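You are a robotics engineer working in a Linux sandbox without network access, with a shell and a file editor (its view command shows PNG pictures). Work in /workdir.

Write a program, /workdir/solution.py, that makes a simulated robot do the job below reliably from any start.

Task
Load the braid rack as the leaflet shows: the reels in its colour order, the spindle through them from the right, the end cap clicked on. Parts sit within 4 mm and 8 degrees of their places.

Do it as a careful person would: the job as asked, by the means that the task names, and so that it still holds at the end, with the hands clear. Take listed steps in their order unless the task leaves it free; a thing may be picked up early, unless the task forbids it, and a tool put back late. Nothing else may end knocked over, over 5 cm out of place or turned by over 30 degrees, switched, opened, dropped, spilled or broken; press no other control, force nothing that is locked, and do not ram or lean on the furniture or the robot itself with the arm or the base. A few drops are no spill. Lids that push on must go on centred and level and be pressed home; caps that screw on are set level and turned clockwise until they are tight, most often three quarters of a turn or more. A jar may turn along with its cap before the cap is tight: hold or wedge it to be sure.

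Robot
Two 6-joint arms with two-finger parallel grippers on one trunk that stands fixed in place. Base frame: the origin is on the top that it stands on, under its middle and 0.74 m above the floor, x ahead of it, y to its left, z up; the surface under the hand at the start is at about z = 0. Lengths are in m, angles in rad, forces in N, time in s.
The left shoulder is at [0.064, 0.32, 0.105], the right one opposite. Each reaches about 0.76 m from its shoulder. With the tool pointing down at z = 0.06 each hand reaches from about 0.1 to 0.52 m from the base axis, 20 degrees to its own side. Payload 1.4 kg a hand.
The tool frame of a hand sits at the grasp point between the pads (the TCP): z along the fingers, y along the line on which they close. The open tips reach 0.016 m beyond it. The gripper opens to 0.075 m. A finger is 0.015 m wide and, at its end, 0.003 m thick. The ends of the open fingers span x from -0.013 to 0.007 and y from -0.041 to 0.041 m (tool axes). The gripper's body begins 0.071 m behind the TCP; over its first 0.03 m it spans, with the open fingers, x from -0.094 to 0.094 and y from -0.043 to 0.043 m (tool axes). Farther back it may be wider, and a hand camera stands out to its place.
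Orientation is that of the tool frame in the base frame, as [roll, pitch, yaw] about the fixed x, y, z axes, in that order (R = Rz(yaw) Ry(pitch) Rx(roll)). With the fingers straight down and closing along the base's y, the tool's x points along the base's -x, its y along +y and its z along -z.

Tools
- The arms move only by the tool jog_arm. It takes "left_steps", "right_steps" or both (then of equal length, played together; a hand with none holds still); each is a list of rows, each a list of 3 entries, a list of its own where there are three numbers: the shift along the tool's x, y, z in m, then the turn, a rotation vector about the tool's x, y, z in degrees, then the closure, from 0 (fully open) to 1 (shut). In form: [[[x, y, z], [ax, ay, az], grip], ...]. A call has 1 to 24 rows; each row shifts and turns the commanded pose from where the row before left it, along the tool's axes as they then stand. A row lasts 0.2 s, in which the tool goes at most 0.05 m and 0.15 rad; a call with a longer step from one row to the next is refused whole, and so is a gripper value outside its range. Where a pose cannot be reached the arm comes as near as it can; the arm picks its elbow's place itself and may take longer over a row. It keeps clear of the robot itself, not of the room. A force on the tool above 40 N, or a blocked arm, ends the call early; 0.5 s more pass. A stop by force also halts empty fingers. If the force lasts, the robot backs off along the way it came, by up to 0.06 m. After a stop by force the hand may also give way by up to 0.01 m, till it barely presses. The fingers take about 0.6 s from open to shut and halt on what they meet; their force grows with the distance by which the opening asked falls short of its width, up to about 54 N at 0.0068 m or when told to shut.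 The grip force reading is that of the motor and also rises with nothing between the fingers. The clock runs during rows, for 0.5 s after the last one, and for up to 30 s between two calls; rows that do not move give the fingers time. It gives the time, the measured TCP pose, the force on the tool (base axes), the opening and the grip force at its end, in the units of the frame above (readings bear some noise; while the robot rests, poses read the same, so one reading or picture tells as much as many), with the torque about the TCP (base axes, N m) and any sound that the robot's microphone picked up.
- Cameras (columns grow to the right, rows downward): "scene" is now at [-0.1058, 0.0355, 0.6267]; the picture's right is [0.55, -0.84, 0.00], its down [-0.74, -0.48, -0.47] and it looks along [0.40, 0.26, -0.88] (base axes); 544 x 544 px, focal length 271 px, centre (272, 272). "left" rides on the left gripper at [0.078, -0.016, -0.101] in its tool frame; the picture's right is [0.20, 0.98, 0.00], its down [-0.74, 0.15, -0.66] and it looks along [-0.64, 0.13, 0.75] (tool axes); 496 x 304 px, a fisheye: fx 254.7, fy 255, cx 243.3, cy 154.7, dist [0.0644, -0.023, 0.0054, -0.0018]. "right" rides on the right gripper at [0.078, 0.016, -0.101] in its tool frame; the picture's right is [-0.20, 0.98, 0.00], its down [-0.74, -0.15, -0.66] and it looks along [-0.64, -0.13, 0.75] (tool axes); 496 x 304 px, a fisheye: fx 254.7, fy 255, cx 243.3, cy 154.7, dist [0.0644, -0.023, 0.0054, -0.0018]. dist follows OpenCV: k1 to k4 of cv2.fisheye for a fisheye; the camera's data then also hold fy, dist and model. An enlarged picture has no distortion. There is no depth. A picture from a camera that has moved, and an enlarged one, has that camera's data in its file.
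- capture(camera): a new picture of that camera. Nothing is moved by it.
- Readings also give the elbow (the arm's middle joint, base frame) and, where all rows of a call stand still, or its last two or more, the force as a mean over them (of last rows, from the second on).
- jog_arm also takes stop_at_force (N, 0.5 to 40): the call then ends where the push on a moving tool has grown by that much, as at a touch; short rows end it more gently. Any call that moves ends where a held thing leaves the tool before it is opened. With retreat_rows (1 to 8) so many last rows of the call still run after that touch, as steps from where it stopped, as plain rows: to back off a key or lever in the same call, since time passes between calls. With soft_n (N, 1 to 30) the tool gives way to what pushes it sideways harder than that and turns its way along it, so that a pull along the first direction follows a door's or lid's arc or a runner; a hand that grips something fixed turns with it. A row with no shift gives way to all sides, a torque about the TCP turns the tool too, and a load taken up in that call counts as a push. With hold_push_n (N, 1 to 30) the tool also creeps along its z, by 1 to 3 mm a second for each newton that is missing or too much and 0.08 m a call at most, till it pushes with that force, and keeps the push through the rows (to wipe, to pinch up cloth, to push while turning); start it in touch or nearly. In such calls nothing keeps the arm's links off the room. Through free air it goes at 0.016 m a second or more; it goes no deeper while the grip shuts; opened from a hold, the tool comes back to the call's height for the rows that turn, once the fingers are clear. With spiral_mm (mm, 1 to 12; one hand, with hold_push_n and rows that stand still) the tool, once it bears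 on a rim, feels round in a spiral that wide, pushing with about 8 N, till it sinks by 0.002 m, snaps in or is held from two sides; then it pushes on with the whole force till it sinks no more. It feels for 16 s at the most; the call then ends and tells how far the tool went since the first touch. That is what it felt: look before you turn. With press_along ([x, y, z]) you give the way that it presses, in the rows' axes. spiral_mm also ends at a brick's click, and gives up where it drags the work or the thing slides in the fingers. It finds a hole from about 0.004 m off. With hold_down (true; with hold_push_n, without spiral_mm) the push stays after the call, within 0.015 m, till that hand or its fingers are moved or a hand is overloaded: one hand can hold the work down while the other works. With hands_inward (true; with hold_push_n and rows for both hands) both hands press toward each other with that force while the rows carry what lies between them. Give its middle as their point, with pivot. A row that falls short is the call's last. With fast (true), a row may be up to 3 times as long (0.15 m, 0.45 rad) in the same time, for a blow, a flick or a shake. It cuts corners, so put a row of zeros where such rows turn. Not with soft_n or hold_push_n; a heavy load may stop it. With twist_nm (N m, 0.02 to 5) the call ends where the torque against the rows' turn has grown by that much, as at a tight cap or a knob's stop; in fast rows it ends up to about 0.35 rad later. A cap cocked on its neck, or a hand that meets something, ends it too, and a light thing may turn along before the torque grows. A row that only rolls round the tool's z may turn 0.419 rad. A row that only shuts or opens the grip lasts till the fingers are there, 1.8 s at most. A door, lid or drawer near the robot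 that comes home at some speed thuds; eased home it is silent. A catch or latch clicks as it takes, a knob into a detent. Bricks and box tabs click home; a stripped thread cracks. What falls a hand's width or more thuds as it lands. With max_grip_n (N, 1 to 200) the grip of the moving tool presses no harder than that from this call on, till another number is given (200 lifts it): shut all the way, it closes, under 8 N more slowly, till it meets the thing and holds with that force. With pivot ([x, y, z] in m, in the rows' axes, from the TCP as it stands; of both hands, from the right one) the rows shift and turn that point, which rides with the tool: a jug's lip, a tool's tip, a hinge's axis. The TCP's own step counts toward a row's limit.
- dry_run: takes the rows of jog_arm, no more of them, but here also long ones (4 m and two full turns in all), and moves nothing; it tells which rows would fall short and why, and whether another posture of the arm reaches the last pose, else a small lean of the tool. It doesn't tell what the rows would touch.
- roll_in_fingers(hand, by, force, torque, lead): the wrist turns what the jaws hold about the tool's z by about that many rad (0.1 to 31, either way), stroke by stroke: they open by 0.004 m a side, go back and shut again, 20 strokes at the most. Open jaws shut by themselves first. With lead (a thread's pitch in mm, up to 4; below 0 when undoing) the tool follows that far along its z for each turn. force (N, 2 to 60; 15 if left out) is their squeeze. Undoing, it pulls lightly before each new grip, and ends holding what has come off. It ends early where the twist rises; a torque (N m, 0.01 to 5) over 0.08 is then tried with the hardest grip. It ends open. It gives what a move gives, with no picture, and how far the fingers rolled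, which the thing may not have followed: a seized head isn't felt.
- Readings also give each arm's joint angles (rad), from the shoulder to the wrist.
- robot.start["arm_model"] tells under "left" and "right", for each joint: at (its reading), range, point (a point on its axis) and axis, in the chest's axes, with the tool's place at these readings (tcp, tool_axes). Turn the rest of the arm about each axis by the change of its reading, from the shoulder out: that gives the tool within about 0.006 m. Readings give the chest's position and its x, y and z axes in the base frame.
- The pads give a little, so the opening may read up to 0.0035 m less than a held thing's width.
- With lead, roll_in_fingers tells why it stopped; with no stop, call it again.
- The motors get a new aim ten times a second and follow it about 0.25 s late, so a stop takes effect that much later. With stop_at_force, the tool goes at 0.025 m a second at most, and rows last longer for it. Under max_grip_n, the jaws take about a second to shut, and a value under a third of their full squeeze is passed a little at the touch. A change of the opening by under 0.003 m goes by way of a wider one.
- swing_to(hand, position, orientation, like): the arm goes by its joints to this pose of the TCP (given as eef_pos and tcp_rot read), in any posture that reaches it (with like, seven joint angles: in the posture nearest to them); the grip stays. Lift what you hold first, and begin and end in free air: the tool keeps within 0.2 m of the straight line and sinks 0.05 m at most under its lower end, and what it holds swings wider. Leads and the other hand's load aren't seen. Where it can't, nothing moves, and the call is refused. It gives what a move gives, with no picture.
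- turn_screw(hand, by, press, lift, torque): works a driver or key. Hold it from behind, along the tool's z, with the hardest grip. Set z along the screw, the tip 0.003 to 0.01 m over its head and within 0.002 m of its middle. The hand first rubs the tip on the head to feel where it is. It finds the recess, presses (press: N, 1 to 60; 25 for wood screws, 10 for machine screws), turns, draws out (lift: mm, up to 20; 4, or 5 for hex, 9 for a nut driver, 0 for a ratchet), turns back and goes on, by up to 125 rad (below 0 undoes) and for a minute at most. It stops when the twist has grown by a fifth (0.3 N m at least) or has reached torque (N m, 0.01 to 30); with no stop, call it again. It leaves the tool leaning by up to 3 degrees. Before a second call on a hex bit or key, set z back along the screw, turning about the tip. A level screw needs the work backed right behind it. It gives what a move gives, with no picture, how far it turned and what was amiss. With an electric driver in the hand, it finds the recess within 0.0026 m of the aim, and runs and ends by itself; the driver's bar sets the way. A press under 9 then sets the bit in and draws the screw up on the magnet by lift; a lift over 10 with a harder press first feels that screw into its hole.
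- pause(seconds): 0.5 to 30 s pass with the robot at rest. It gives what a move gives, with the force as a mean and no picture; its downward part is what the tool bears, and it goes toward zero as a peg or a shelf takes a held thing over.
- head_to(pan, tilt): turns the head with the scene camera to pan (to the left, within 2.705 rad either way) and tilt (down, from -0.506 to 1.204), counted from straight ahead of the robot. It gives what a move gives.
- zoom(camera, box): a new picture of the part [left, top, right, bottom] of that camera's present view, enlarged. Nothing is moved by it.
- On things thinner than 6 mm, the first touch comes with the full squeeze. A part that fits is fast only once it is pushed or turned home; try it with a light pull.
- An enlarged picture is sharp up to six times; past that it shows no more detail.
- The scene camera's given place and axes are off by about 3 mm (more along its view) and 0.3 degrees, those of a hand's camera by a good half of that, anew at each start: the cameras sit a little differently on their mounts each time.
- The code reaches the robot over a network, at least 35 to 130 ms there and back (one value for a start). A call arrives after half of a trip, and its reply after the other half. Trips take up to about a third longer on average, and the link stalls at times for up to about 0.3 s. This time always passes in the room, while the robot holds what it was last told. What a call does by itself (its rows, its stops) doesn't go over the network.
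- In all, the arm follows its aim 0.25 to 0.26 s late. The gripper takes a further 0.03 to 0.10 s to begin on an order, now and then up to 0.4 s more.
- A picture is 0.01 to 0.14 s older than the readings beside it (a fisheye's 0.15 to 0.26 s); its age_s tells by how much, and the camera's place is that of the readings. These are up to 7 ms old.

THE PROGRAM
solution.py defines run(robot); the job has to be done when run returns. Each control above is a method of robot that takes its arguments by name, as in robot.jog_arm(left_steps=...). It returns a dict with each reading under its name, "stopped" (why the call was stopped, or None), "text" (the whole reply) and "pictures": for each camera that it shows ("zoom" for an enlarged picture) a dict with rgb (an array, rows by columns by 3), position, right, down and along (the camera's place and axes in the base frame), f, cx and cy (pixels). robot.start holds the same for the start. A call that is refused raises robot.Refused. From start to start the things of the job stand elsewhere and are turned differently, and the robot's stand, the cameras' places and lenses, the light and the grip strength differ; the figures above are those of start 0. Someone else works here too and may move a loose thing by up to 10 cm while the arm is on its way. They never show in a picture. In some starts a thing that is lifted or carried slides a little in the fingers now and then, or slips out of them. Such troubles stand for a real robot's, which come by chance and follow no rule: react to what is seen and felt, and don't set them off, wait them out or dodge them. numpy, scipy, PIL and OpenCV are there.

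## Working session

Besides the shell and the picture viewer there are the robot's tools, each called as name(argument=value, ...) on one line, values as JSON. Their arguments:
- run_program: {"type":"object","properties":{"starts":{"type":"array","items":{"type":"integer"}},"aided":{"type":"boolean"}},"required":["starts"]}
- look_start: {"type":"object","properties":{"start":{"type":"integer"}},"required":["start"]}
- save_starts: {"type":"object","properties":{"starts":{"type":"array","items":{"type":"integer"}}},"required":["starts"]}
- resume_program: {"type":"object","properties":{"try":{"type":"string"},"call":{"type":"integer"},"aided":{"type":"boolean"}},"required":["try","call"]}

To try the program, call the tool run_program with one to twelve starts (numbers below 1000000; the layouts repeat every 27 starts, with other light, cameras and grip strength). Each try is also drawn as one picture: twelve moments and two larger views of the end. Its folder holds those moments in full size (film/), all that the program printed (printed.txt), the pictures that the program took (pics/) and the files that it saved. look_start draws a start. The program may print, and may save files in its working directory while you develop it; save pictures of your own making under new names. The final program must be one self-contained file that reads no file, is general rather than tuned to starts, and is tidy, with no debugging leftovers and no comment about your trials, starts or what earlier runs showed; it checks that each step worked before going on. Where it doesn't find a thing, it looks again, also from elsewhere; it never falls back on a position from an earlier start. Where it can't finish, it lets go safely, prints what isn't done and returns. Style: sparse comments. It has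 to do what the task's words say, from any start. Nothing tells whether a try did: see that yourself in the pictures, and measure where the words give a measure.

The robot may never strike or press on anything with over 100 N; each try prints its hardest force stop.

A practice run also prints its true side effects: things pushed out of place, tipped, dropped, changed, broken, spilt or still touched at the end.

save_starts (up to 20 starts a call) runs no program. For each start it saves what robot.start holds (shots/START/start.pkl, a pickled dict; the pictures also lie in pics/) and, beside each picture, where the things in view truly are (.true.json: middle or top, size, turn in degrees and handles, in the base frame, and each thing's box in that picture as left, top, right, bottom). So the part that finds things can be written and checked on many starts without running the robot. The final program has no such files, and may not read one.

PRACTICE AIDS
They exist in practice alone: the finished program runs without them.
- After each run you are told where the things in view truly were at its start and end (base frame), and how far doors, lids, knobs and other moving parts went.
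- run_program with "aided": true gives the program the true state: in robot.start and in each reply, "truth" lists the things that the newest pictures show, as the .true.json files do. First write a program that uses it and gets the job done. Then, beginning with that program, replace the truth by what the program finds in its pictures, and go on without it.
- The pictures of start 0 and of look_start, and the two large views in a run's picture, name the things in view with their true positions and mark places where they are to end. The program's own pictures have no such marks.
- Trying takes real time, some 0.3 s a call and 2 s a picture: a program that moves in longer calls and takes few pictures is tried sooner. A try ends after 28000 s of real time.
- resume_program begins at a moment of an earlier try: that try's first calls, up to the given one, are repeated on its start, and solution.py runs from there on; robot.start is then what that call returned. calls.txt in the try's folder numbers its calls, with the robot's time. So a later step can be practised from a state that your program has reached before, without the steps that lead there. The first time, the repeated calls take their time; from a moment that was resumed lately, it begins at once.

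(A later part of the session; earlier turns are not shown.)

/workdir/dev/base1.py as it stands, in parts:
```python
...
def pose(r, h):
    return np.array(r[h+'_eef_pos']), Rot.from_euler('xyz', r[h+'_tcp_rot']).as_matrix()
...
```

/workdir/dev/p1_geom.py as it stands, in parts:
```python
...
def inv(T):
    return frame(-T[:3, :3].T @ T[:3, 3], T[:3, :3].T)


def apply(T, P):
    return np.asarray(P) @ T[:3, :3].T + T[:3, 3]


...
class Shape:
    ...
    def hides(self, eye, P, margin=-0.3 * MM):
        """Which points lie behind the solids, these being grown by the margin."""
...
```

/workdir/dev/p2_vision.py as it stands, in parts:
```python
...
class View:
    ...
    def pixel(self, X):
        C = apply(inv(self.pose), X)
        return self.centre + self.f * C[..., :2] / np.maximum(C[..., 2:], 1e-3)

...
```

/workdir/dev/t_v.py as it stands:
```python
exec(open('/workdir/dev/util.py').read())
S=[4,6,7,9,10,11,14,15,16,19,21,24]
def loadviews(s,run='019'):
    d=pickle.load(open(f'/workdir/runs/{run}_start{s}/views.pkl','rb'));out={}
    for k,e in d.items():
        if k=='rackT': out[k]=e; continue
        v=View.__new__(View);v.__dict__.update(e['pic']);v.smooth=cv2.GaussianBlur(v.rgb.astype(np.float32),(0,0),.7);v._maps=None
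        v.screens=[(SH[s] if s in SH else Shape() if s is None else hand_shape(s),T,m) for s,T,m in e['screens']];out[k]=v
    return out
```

View /workdir/m.png

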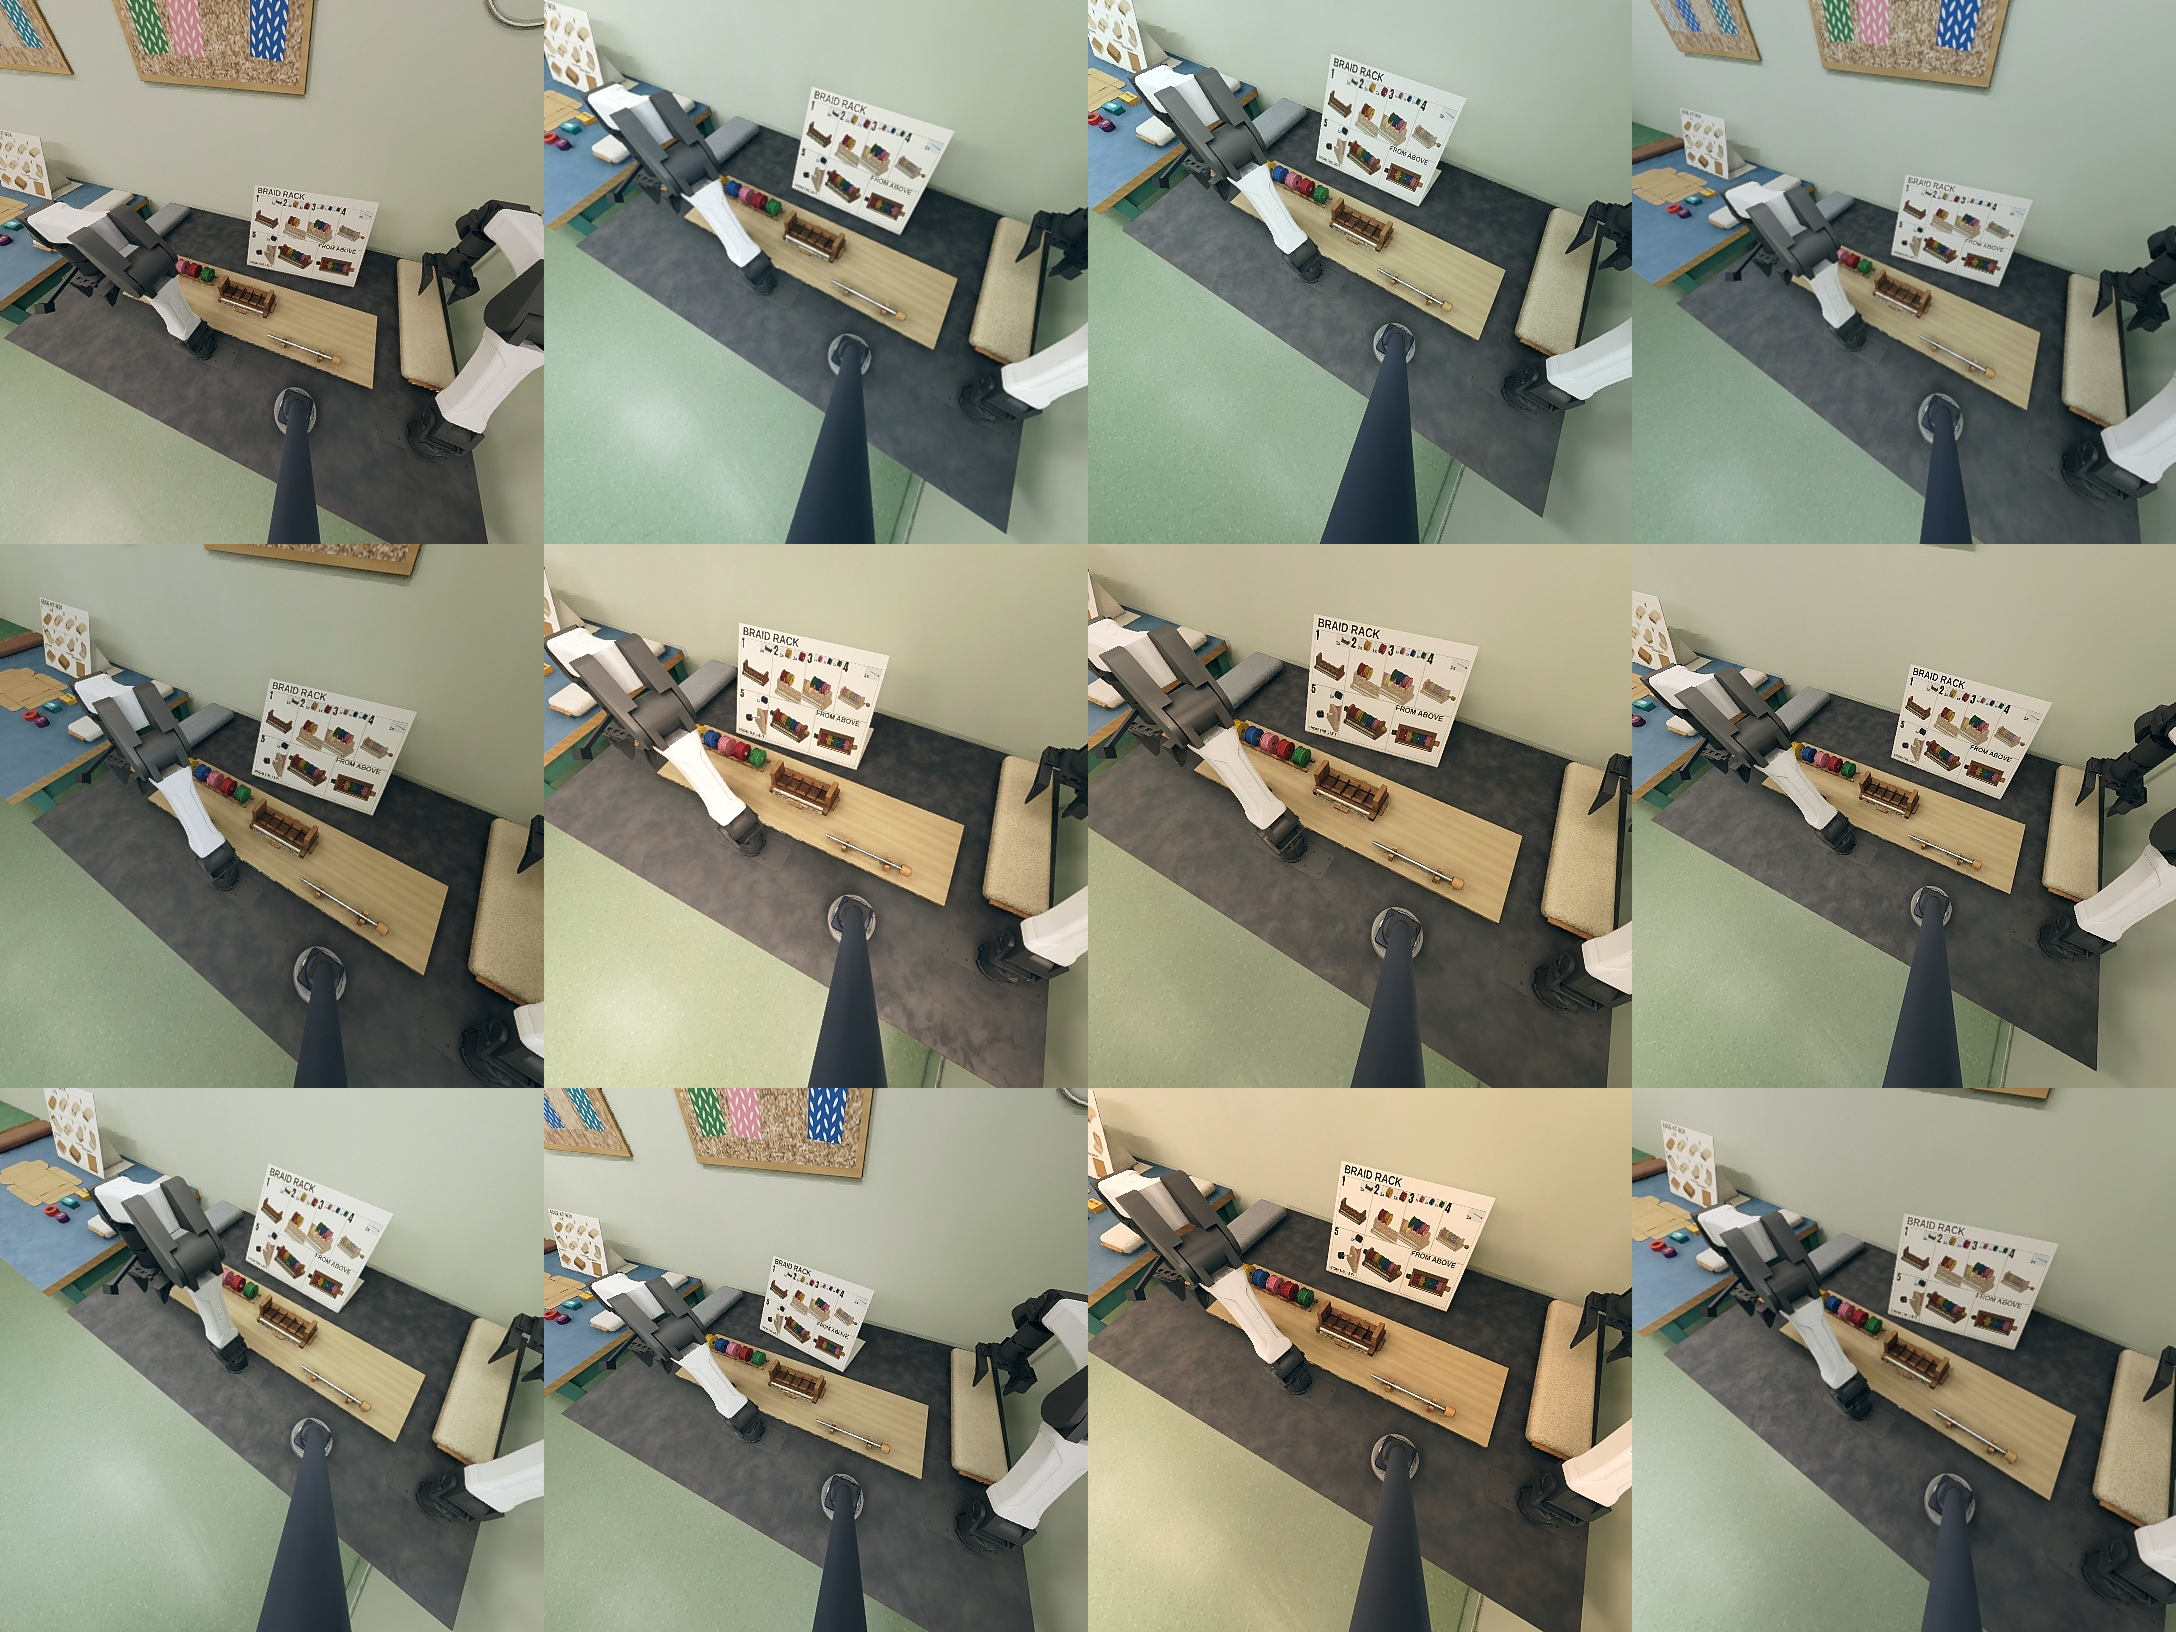

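View /workdir/m2.png

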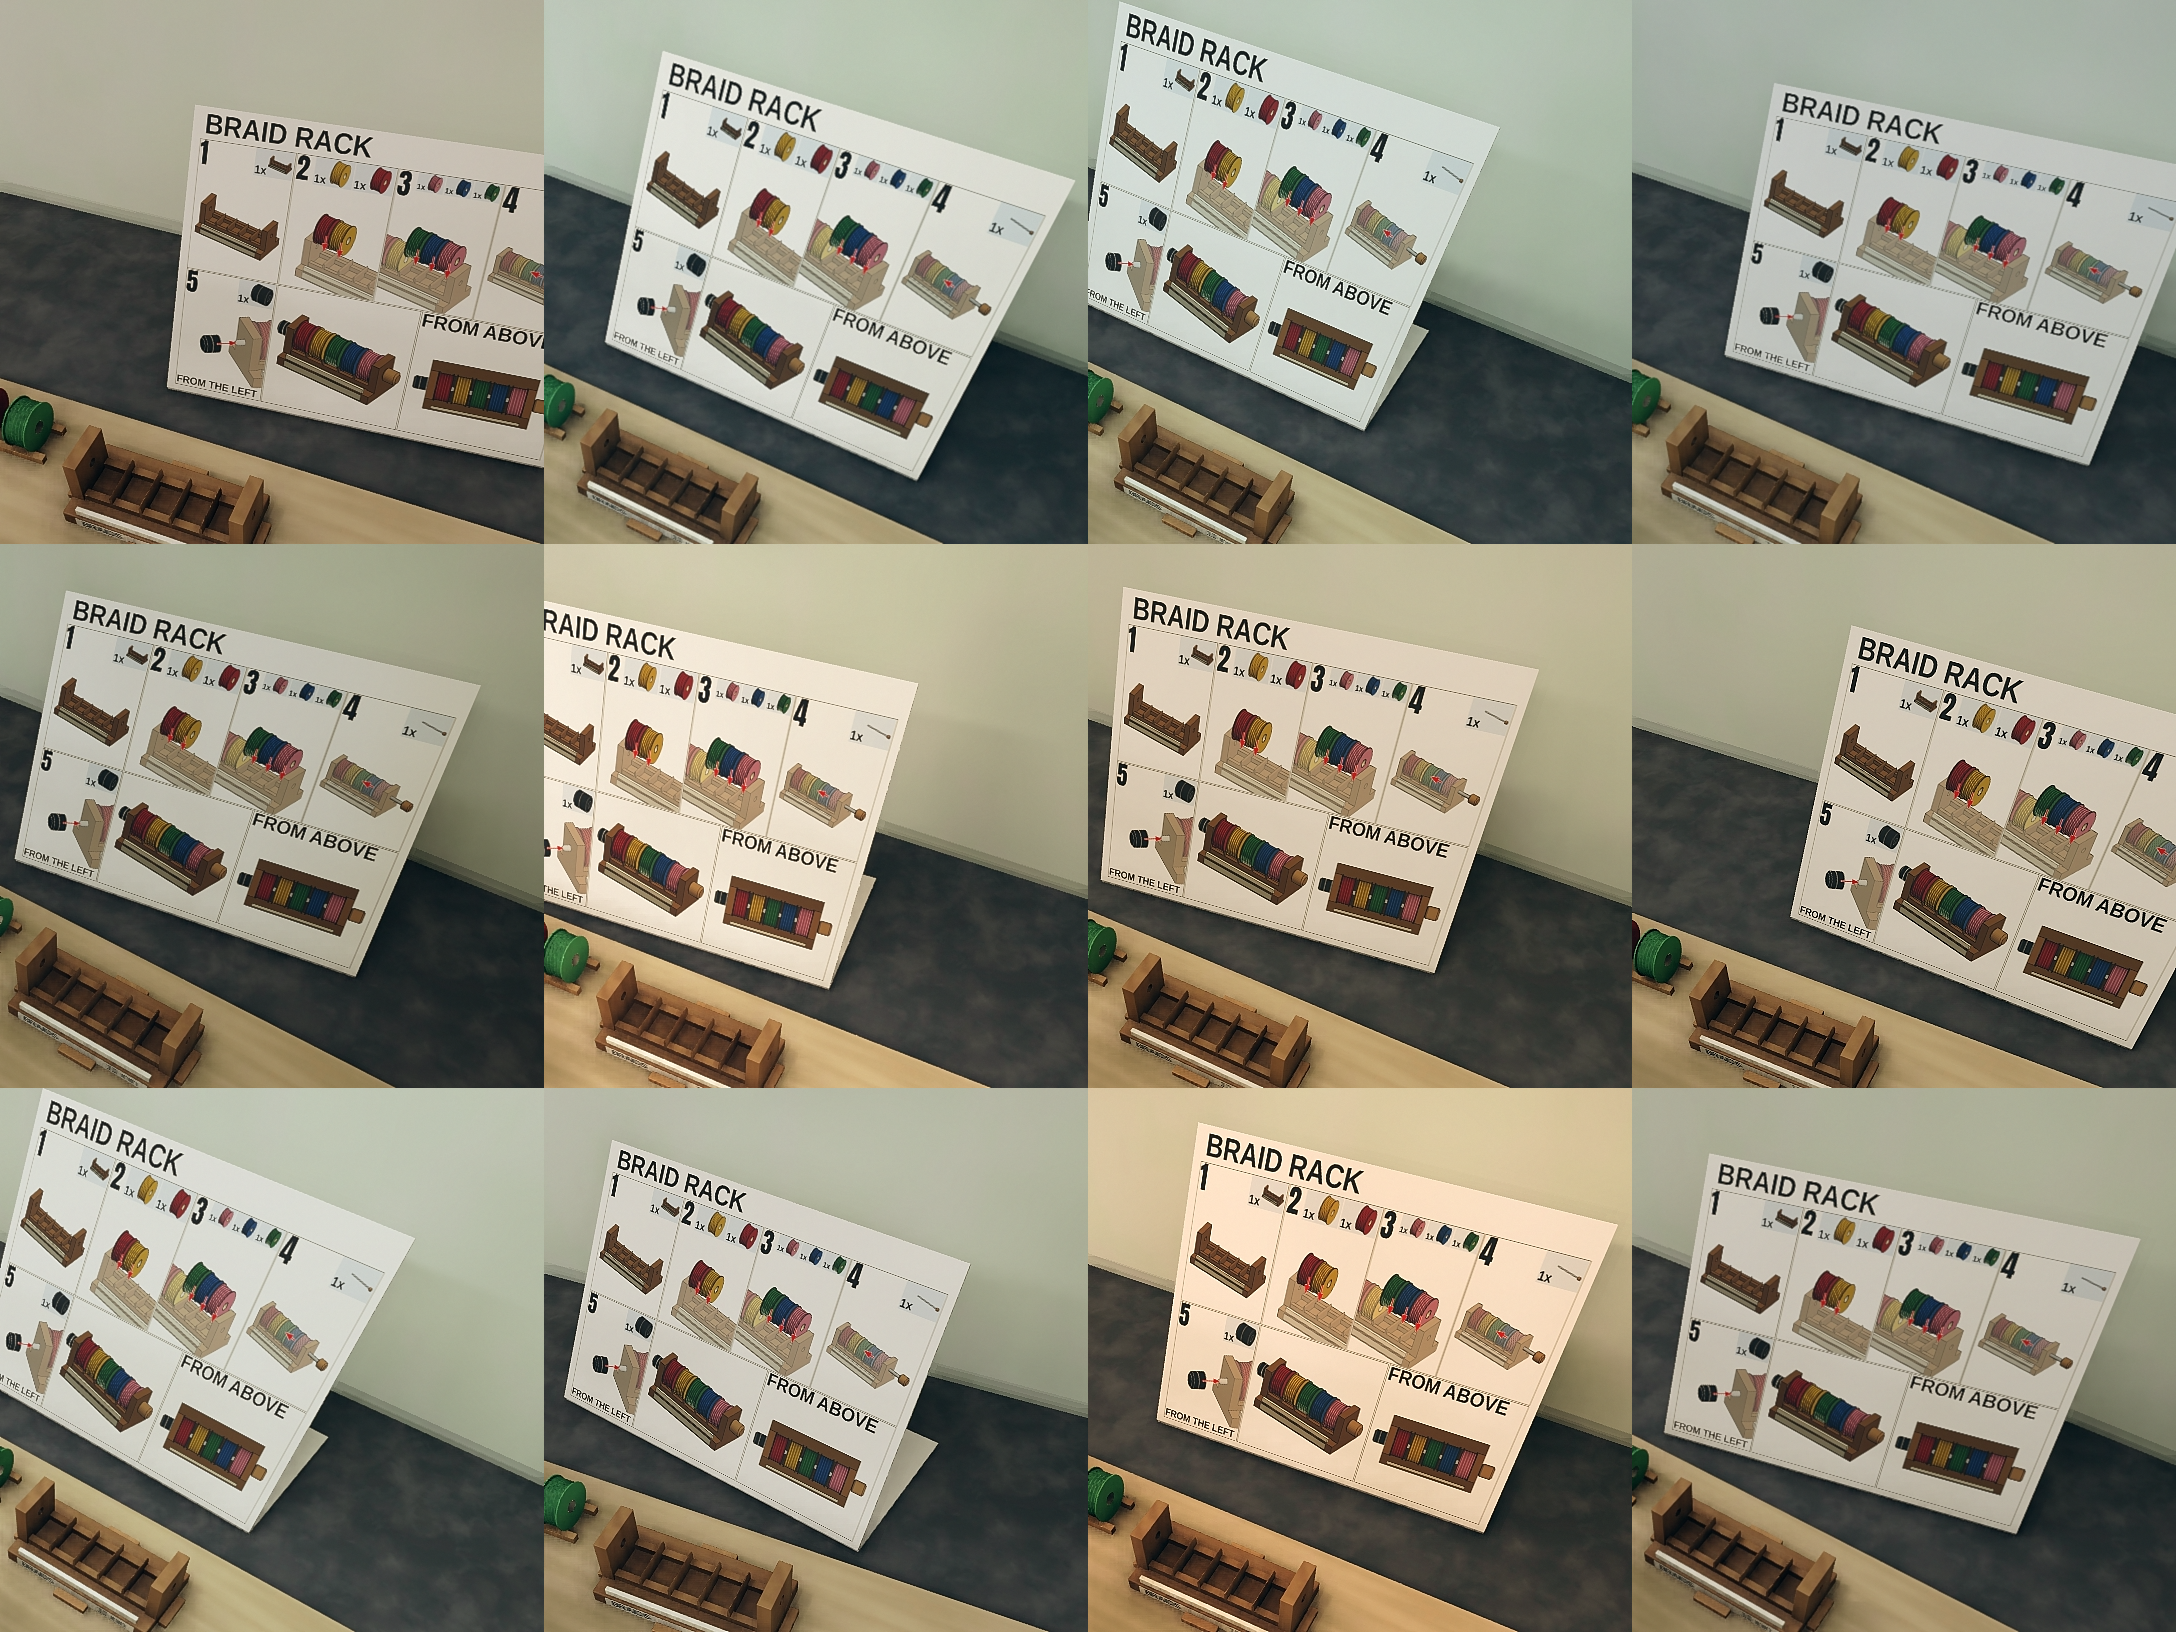

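View /workdir/m3.png

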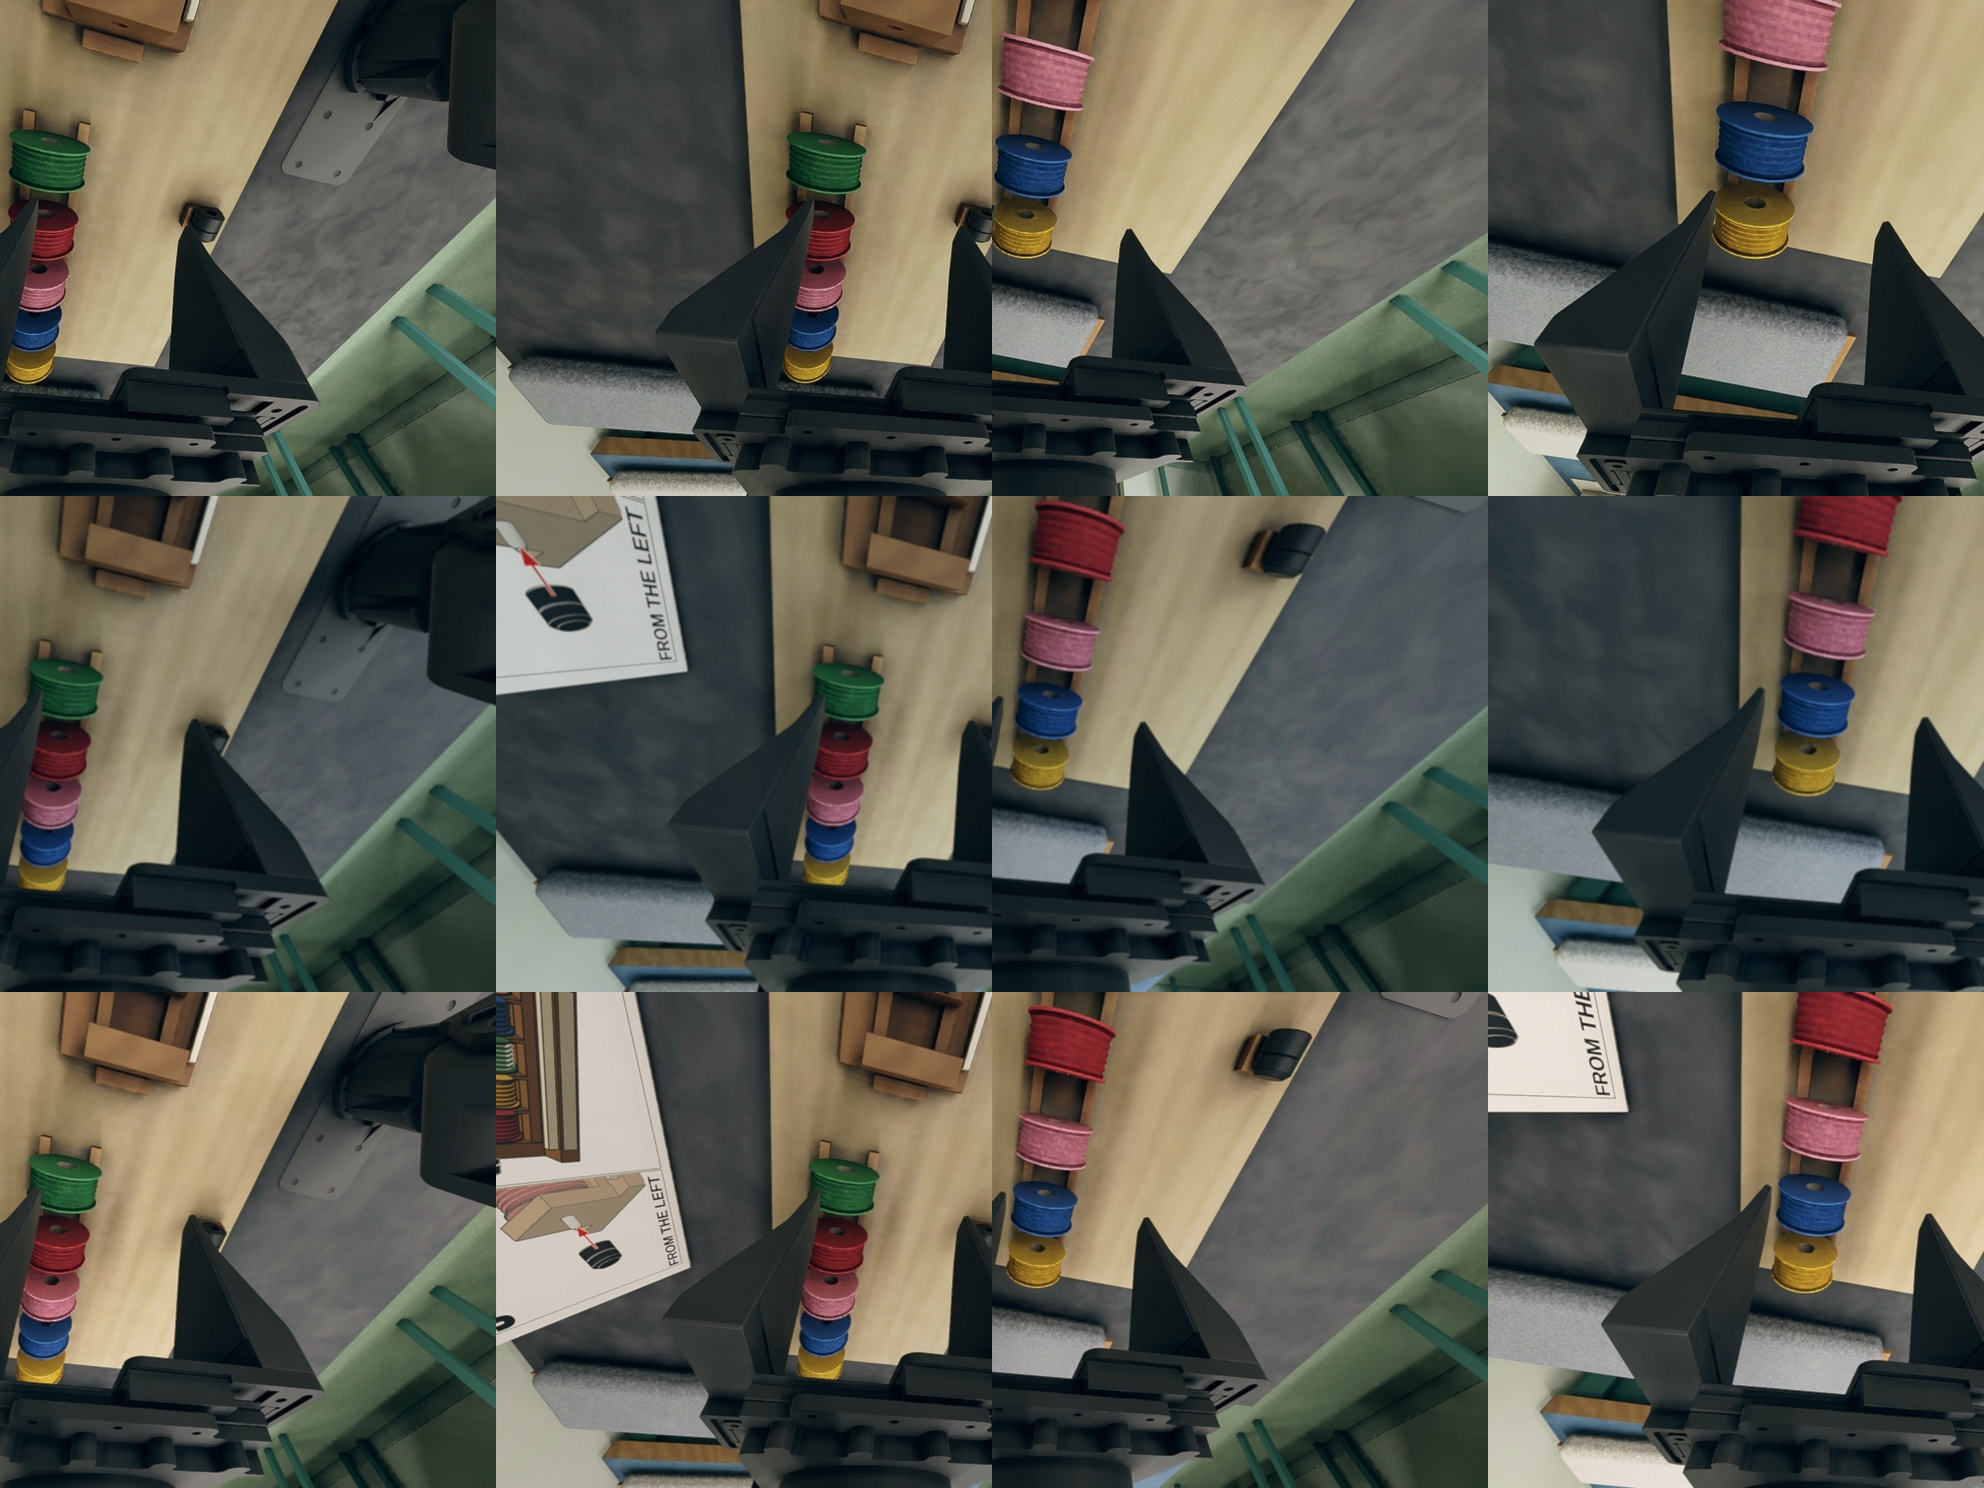

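```bash
cd /workdir; cat >> dev/t_v.py <<'E'
def tint(rgb):
    L=np.log(np.asarray(rgb,np.float32)+15)
    return np.stack([L[...,0]-L[...,1],L[...,2]-L[...,1],L.mean(-1)],-1)
def board(v):
    t=tint(v.smooth[::4,::4]).reshape(-1,3)
    w=t[(t[:,0]>-.03)&(t[:,0]-t[:,1]>.22)&(t[:,0]-t[:,1]<.85)]
    w=w[w[:,2]>np.median(w[:,2])-.1]
    return np.median(w,0)
E
python3 - <<'E'
exec(open('/workdir/dev/t_v.py').read())
import matplotlib; matplotlib.use('Agg'); import matplotlib.pyplot as plt
fig,ax=plt.subplots(2,2,figsize=(15,12))
for s in S:
    V=loadviews(s); R=V['rackT']
    print(s,*[f'{k}{board(V[k])}' for k in ('start','right','look0.16_1','look0.3_1')])
    for row,ks in enumerate((('look0.16_1','look0.3_1','look0.3_0'),('start',))):
      for k in ks:
        v=V[k];b=board(v if row==0 else V['right'])
        for c,(x,y,z) in dict(green=(.03,.17,.045),red=(.03,.225,.045),pink=(.03,.28,.045),blue=(.03,.335,.045),gold=(.03,.39,.045),black=(-.105,.2,.025),brown=(0,0,.02),grey=(.15,.25,-.012),tan=(-.05,.12,0)).items():
            X=apply(R,(x,y,z));uv=v.pixel(X)
            if uv.min()<5 or uv.max()>v.size-5: continue
            if row==0 and v.screens[0][0].hides(apply(inv(v.screens[0][1]),v.pose[:3,3]),apply(inv(v.screens[0][1]),X[None]),.003)[0]: continue
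            u,w=uv.round().astype(int);r=4 if row==0 else 2
            t=np.median(tint(v.smooth[w-r:w+r+1,u-r:u+r+1]).reshape(-1,3),0)-b
            ax[row,0].plot(t[0],t[1],'o',c=c);ax[row,1].plot(t[0]-t[1],t[2],'o',c=c)
for a in ax.ravel(): a.grid()
plt.tight_layout();plt.savefig('/workdir/m.png',dpi=70)
E
```

```text
Traceback (most recent call last):
  File "<stdin>", line 2, in <module>
ModuleNotFoundError: No module named 'matplotlib'
```

View /workdir/m.png

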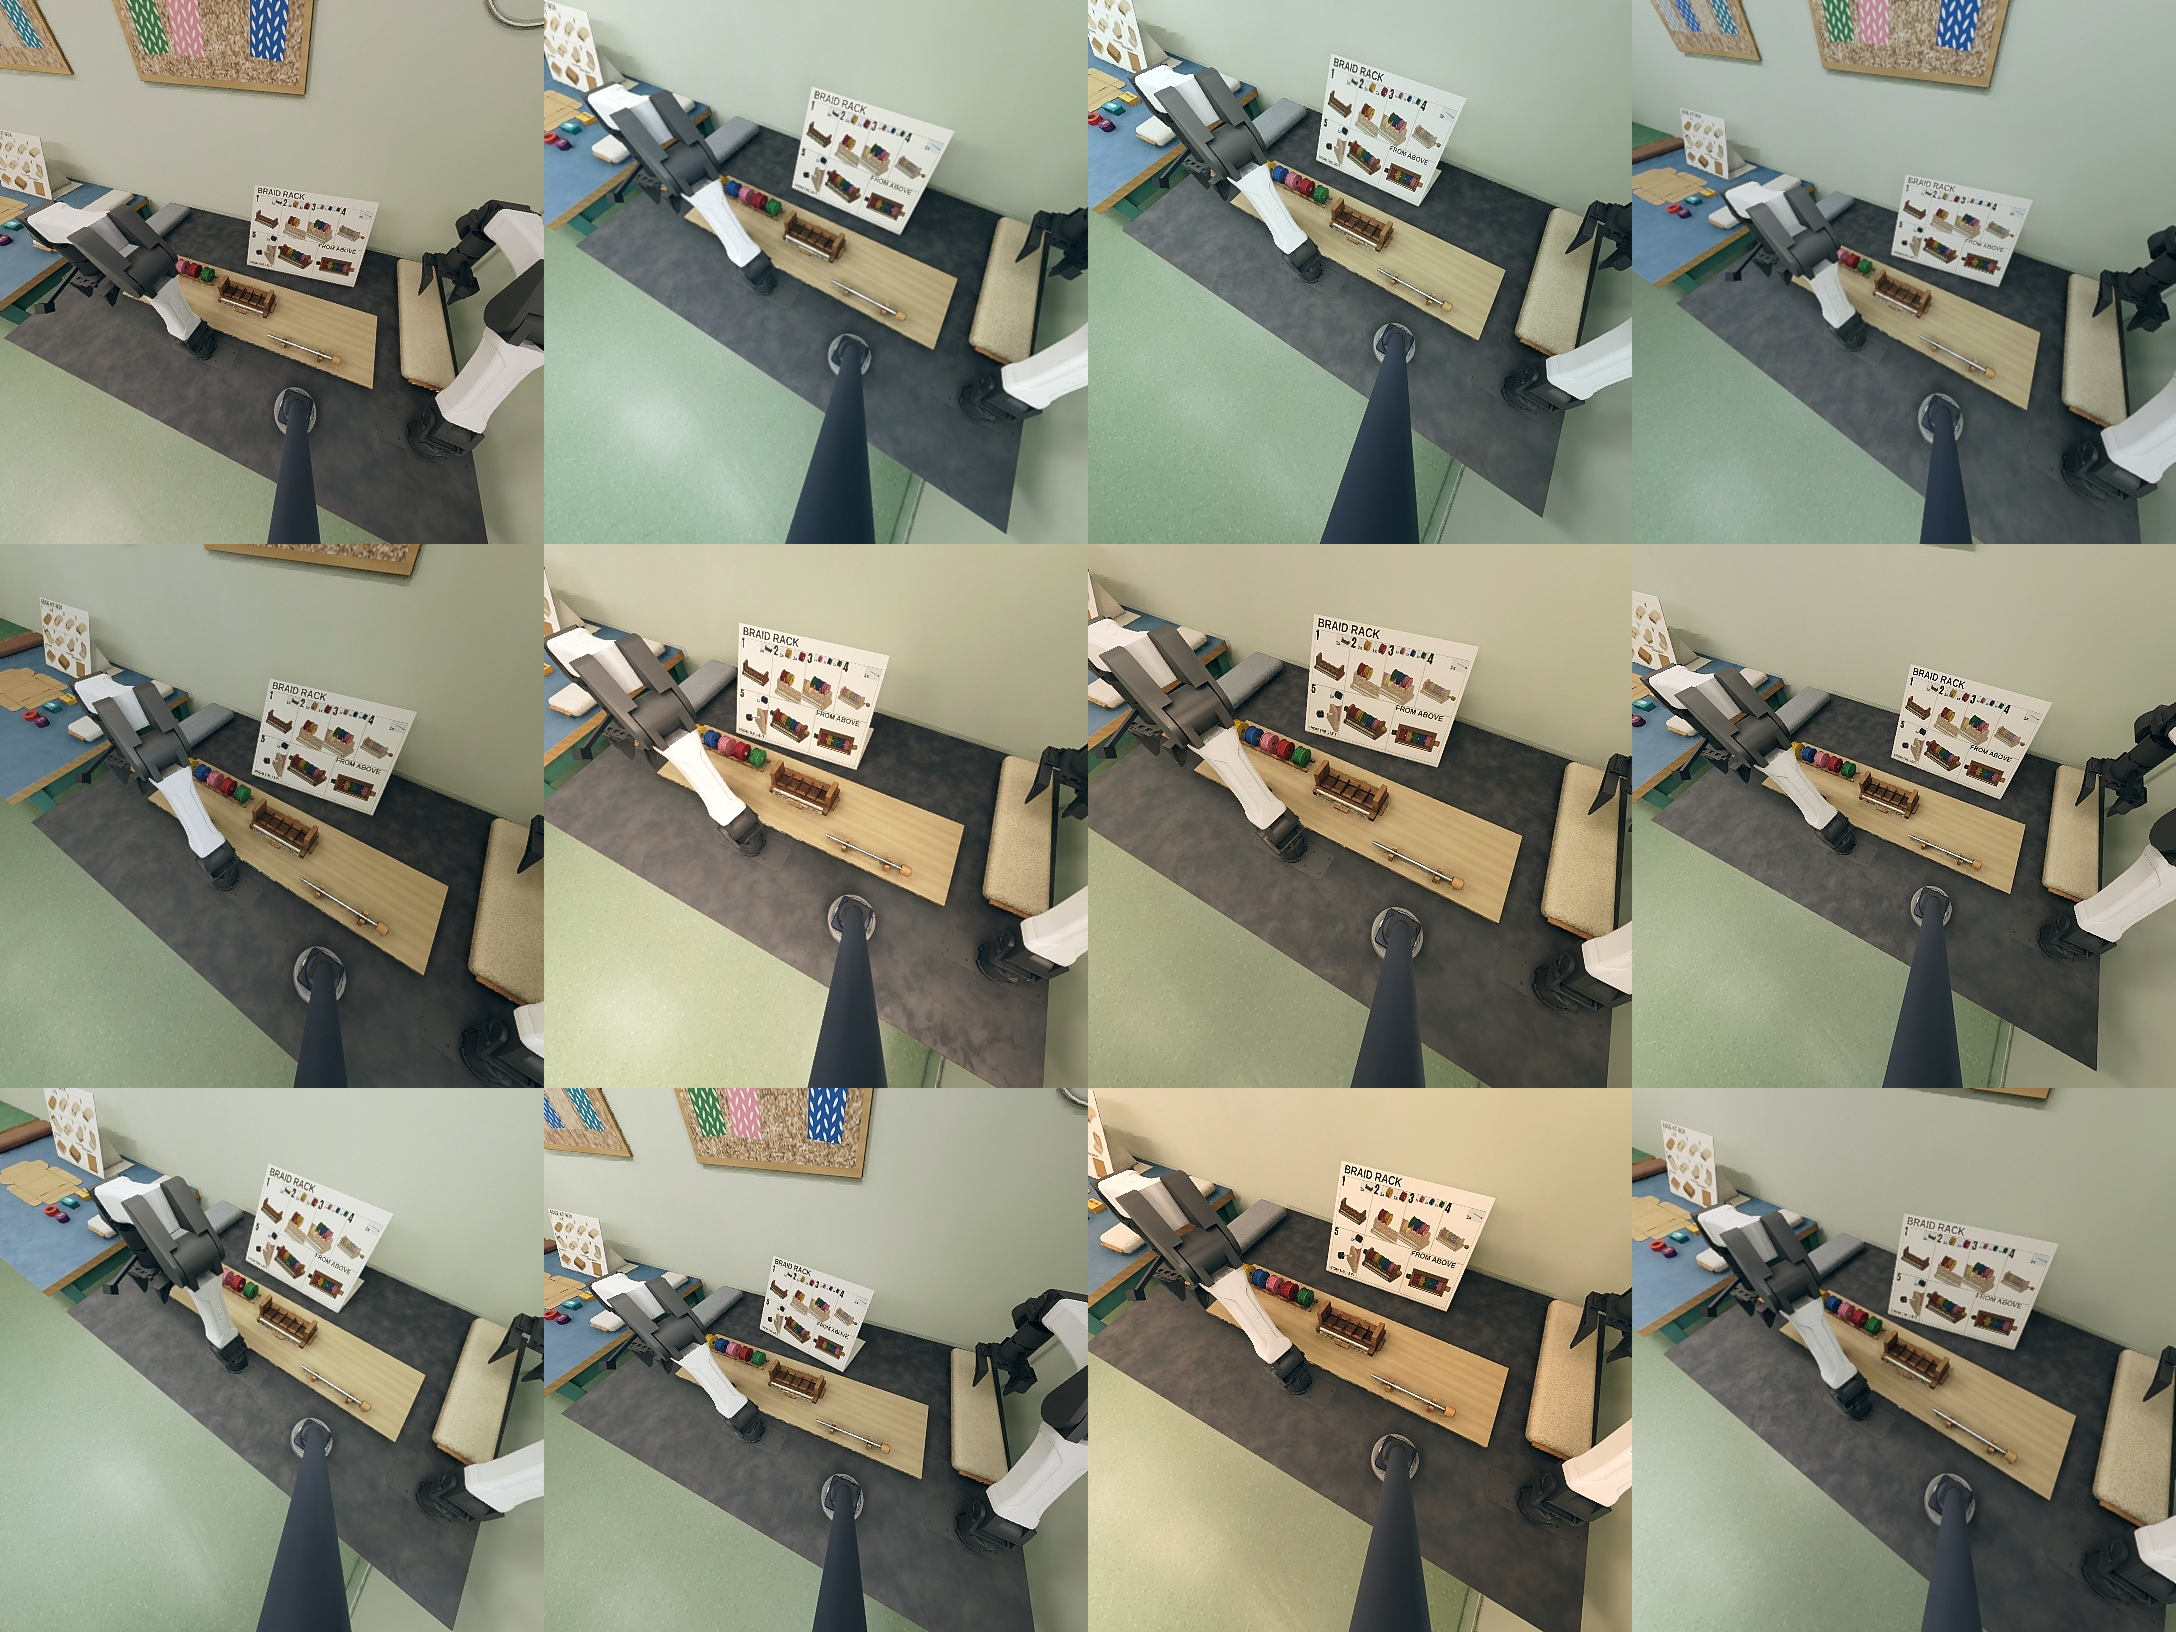

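```bash
cd /workdir; python3 - <<'E'
exec(open('/workdir/dev/t_v.py').read())
import collections
D=collections.defaultdict(list)
for s in S:
    V=loadviews(s); R=V['rackT']
    if s<12: print(s,*[f'{k}{board(V[k])}' for k in ('start','right','look0.16_1','look0.3_1')])
    for row,ks in enumerate((('look0.16_1','look0.3_1','look0.3_0'),('start',))):
      for k in ks:
        v=V[k];b=board(v if row==0 else V['right'])
        for c,(x,y,z) in dict(green=(.03,.17,.045),red=(.03,.225,.045),pink=(.03,.28,.045),blue=(.03,.335,.045),gold=(.03,.39,.045),black=(-.105,.2,.025),brown=(0,0,.02),grey=(.15,.25,-.012),tan=(-.05,.12,0)).items():
            X=apply(R,(x,y,z));uv=v.pixel(X)
            if uv.min()<5 or uv.max()>v.size-5: continue
            if row==0 and v.screens[0][0].hides(apply(inv(v.screens[0][1]),v.pose[:3,3]),apply(inv(v.screens[0][1]),X[None]),.003)[0]: continue
            u,w=uv.round().astype(int);r=4 if row==0 else 2
            t=np.median(tint(v.smooth[w-r:w+r+1,u-r:u+r+1]).reshape(-1,3),0)-b
            D[row,c].append(t)
for k,t in sorted(D.items()): print(k,len(t),np.median(t,0),np.percentile(t,8,0),np.percentile(t,92,0))
E
```

```text
4 start[ 0.13 -0.23  5.05] right[ 0.13 -0.27  5.04] look0.16_1[ 0.1  -0.25  5.03] look0.3_1[ 0.09 -0.25  5.16]
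6 start[ 0.07 -0.23  5.14] right[ 0.07 -0.24  5.14] look0.16_1[ 0.06 -0.2   4.97] look0.3_1[ 0.07 -0.2   5.08]
7 start[ 0.04 -0.24  5.17] right[ 0.03 -0.24  5.19] look0.16_1[ 0.12 -0.23  5.02] look0.3_1[ 0.13 -0.24  5.17]
9 start[ 0.07 -0.22  5.06] right[ 0.04 -0.21  5.13] look0.16_1[ 0.05 -0.22  5.03] look0.3_1[ 0.06 -0.22  5.1 ]
10 start[ 0.12 -0.29  4.96] right[ 0.13 -0.32  4.95] look0.16_1[ 0.14 -0.29  4.81] look0.3_1[ 0.14 -0.29  4.84]
11 start[ 0.14 -0.29  5.2 ] right[ 0.14 -0.3   5.22] look0.16_1[ 0.17 -0.28  4.87] look0.3_1[ 0.17 -0.28  5.  ]
(0, 'black') 12 [-0.26  0.27 -1.06] [-0.43  0.07 -1.48] [-0.04  0.32 -0.56]
(0, 'blue') 24 [-0.72  0.73 -0.89] [-0.78  0.6  -0.97] [-0.44  0.76 -0.62]
(0, 'gold') 24 [ 0.1  -0.67 -0.48] [ 0.06 -0.74 -0.62] [ 0.14 -0.56 -0.38]
(0, 'green') 12 [-0.85 -0.2  -0.9 ] [-0.9  -0.23 -1.  ] [-0.77 -0.14 -0.8 ]
(0, 'grey') 20 [-0.16  0.23 -0.73] [-0.19  0.21 -0.8 ] [-0.13  0.27 -0.42]
(0, 'pink') 36 [ 0.39  0.35 -0.27] [ 0.35  0.31 -0.47] [ 0.44  0.37 -0.14]
(0, 'red') 30 [ 0.89  0.35 -0.83] [ 0.82  0.31 -0.96] [ 0.91  0.39 -0.74]
(0, 'tan') 12 [0.   0.   0.08] [-0.01 -0.02  0.03] [0.   0.02 0.1 ]
(1, 'black') 12 [-0.1   0.24  0.23] [-0.14  0.2   0.07] [-0.08  0.27  0.35]
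(1, 'blue') 12 [-0.58  0.7  -0.68] [-0.65  0.28 -1.09] [-0.24  0.74 -0.61]
(1, 'brown') 12 [ 0.17  0.01 -0.9 ] [ 0.15 -0.02 -0.94] [ 0.2   0.08 -0.82]
(1, 'gold') 12 [-0.01 -0.02 -0.3 ] [-0.15 -0.6  -0.75] [ 0.1   0.22 -0.14]
(1, 'green') 12 [-0.72 -0.22 -0.71] [-0.78 -0.22 -0.8 ] [-0.67 -0.18 -0.61]
(1, 'grey') 12 [-0.13  0.24 -0.77] [-0.18  0.22 -0.79] [-0.09  0.27 -0.57]
(1, 'pink') 12 [ 0.31  0.34 -0.07] [ 0.28  0.33 -0.13] [ 0.34  0.37 -0.03]
(1, 'red') 12 [ 0.84  0.32 -0.66] [ 0.82  0.31 -0.76] [ 0.87  0.37 -0.58]
(1, 'tan') 12 [ 0.01  0.   -0.05] [ 0.   -0.02 -0.12] [0.03 0.02 0.02]
```

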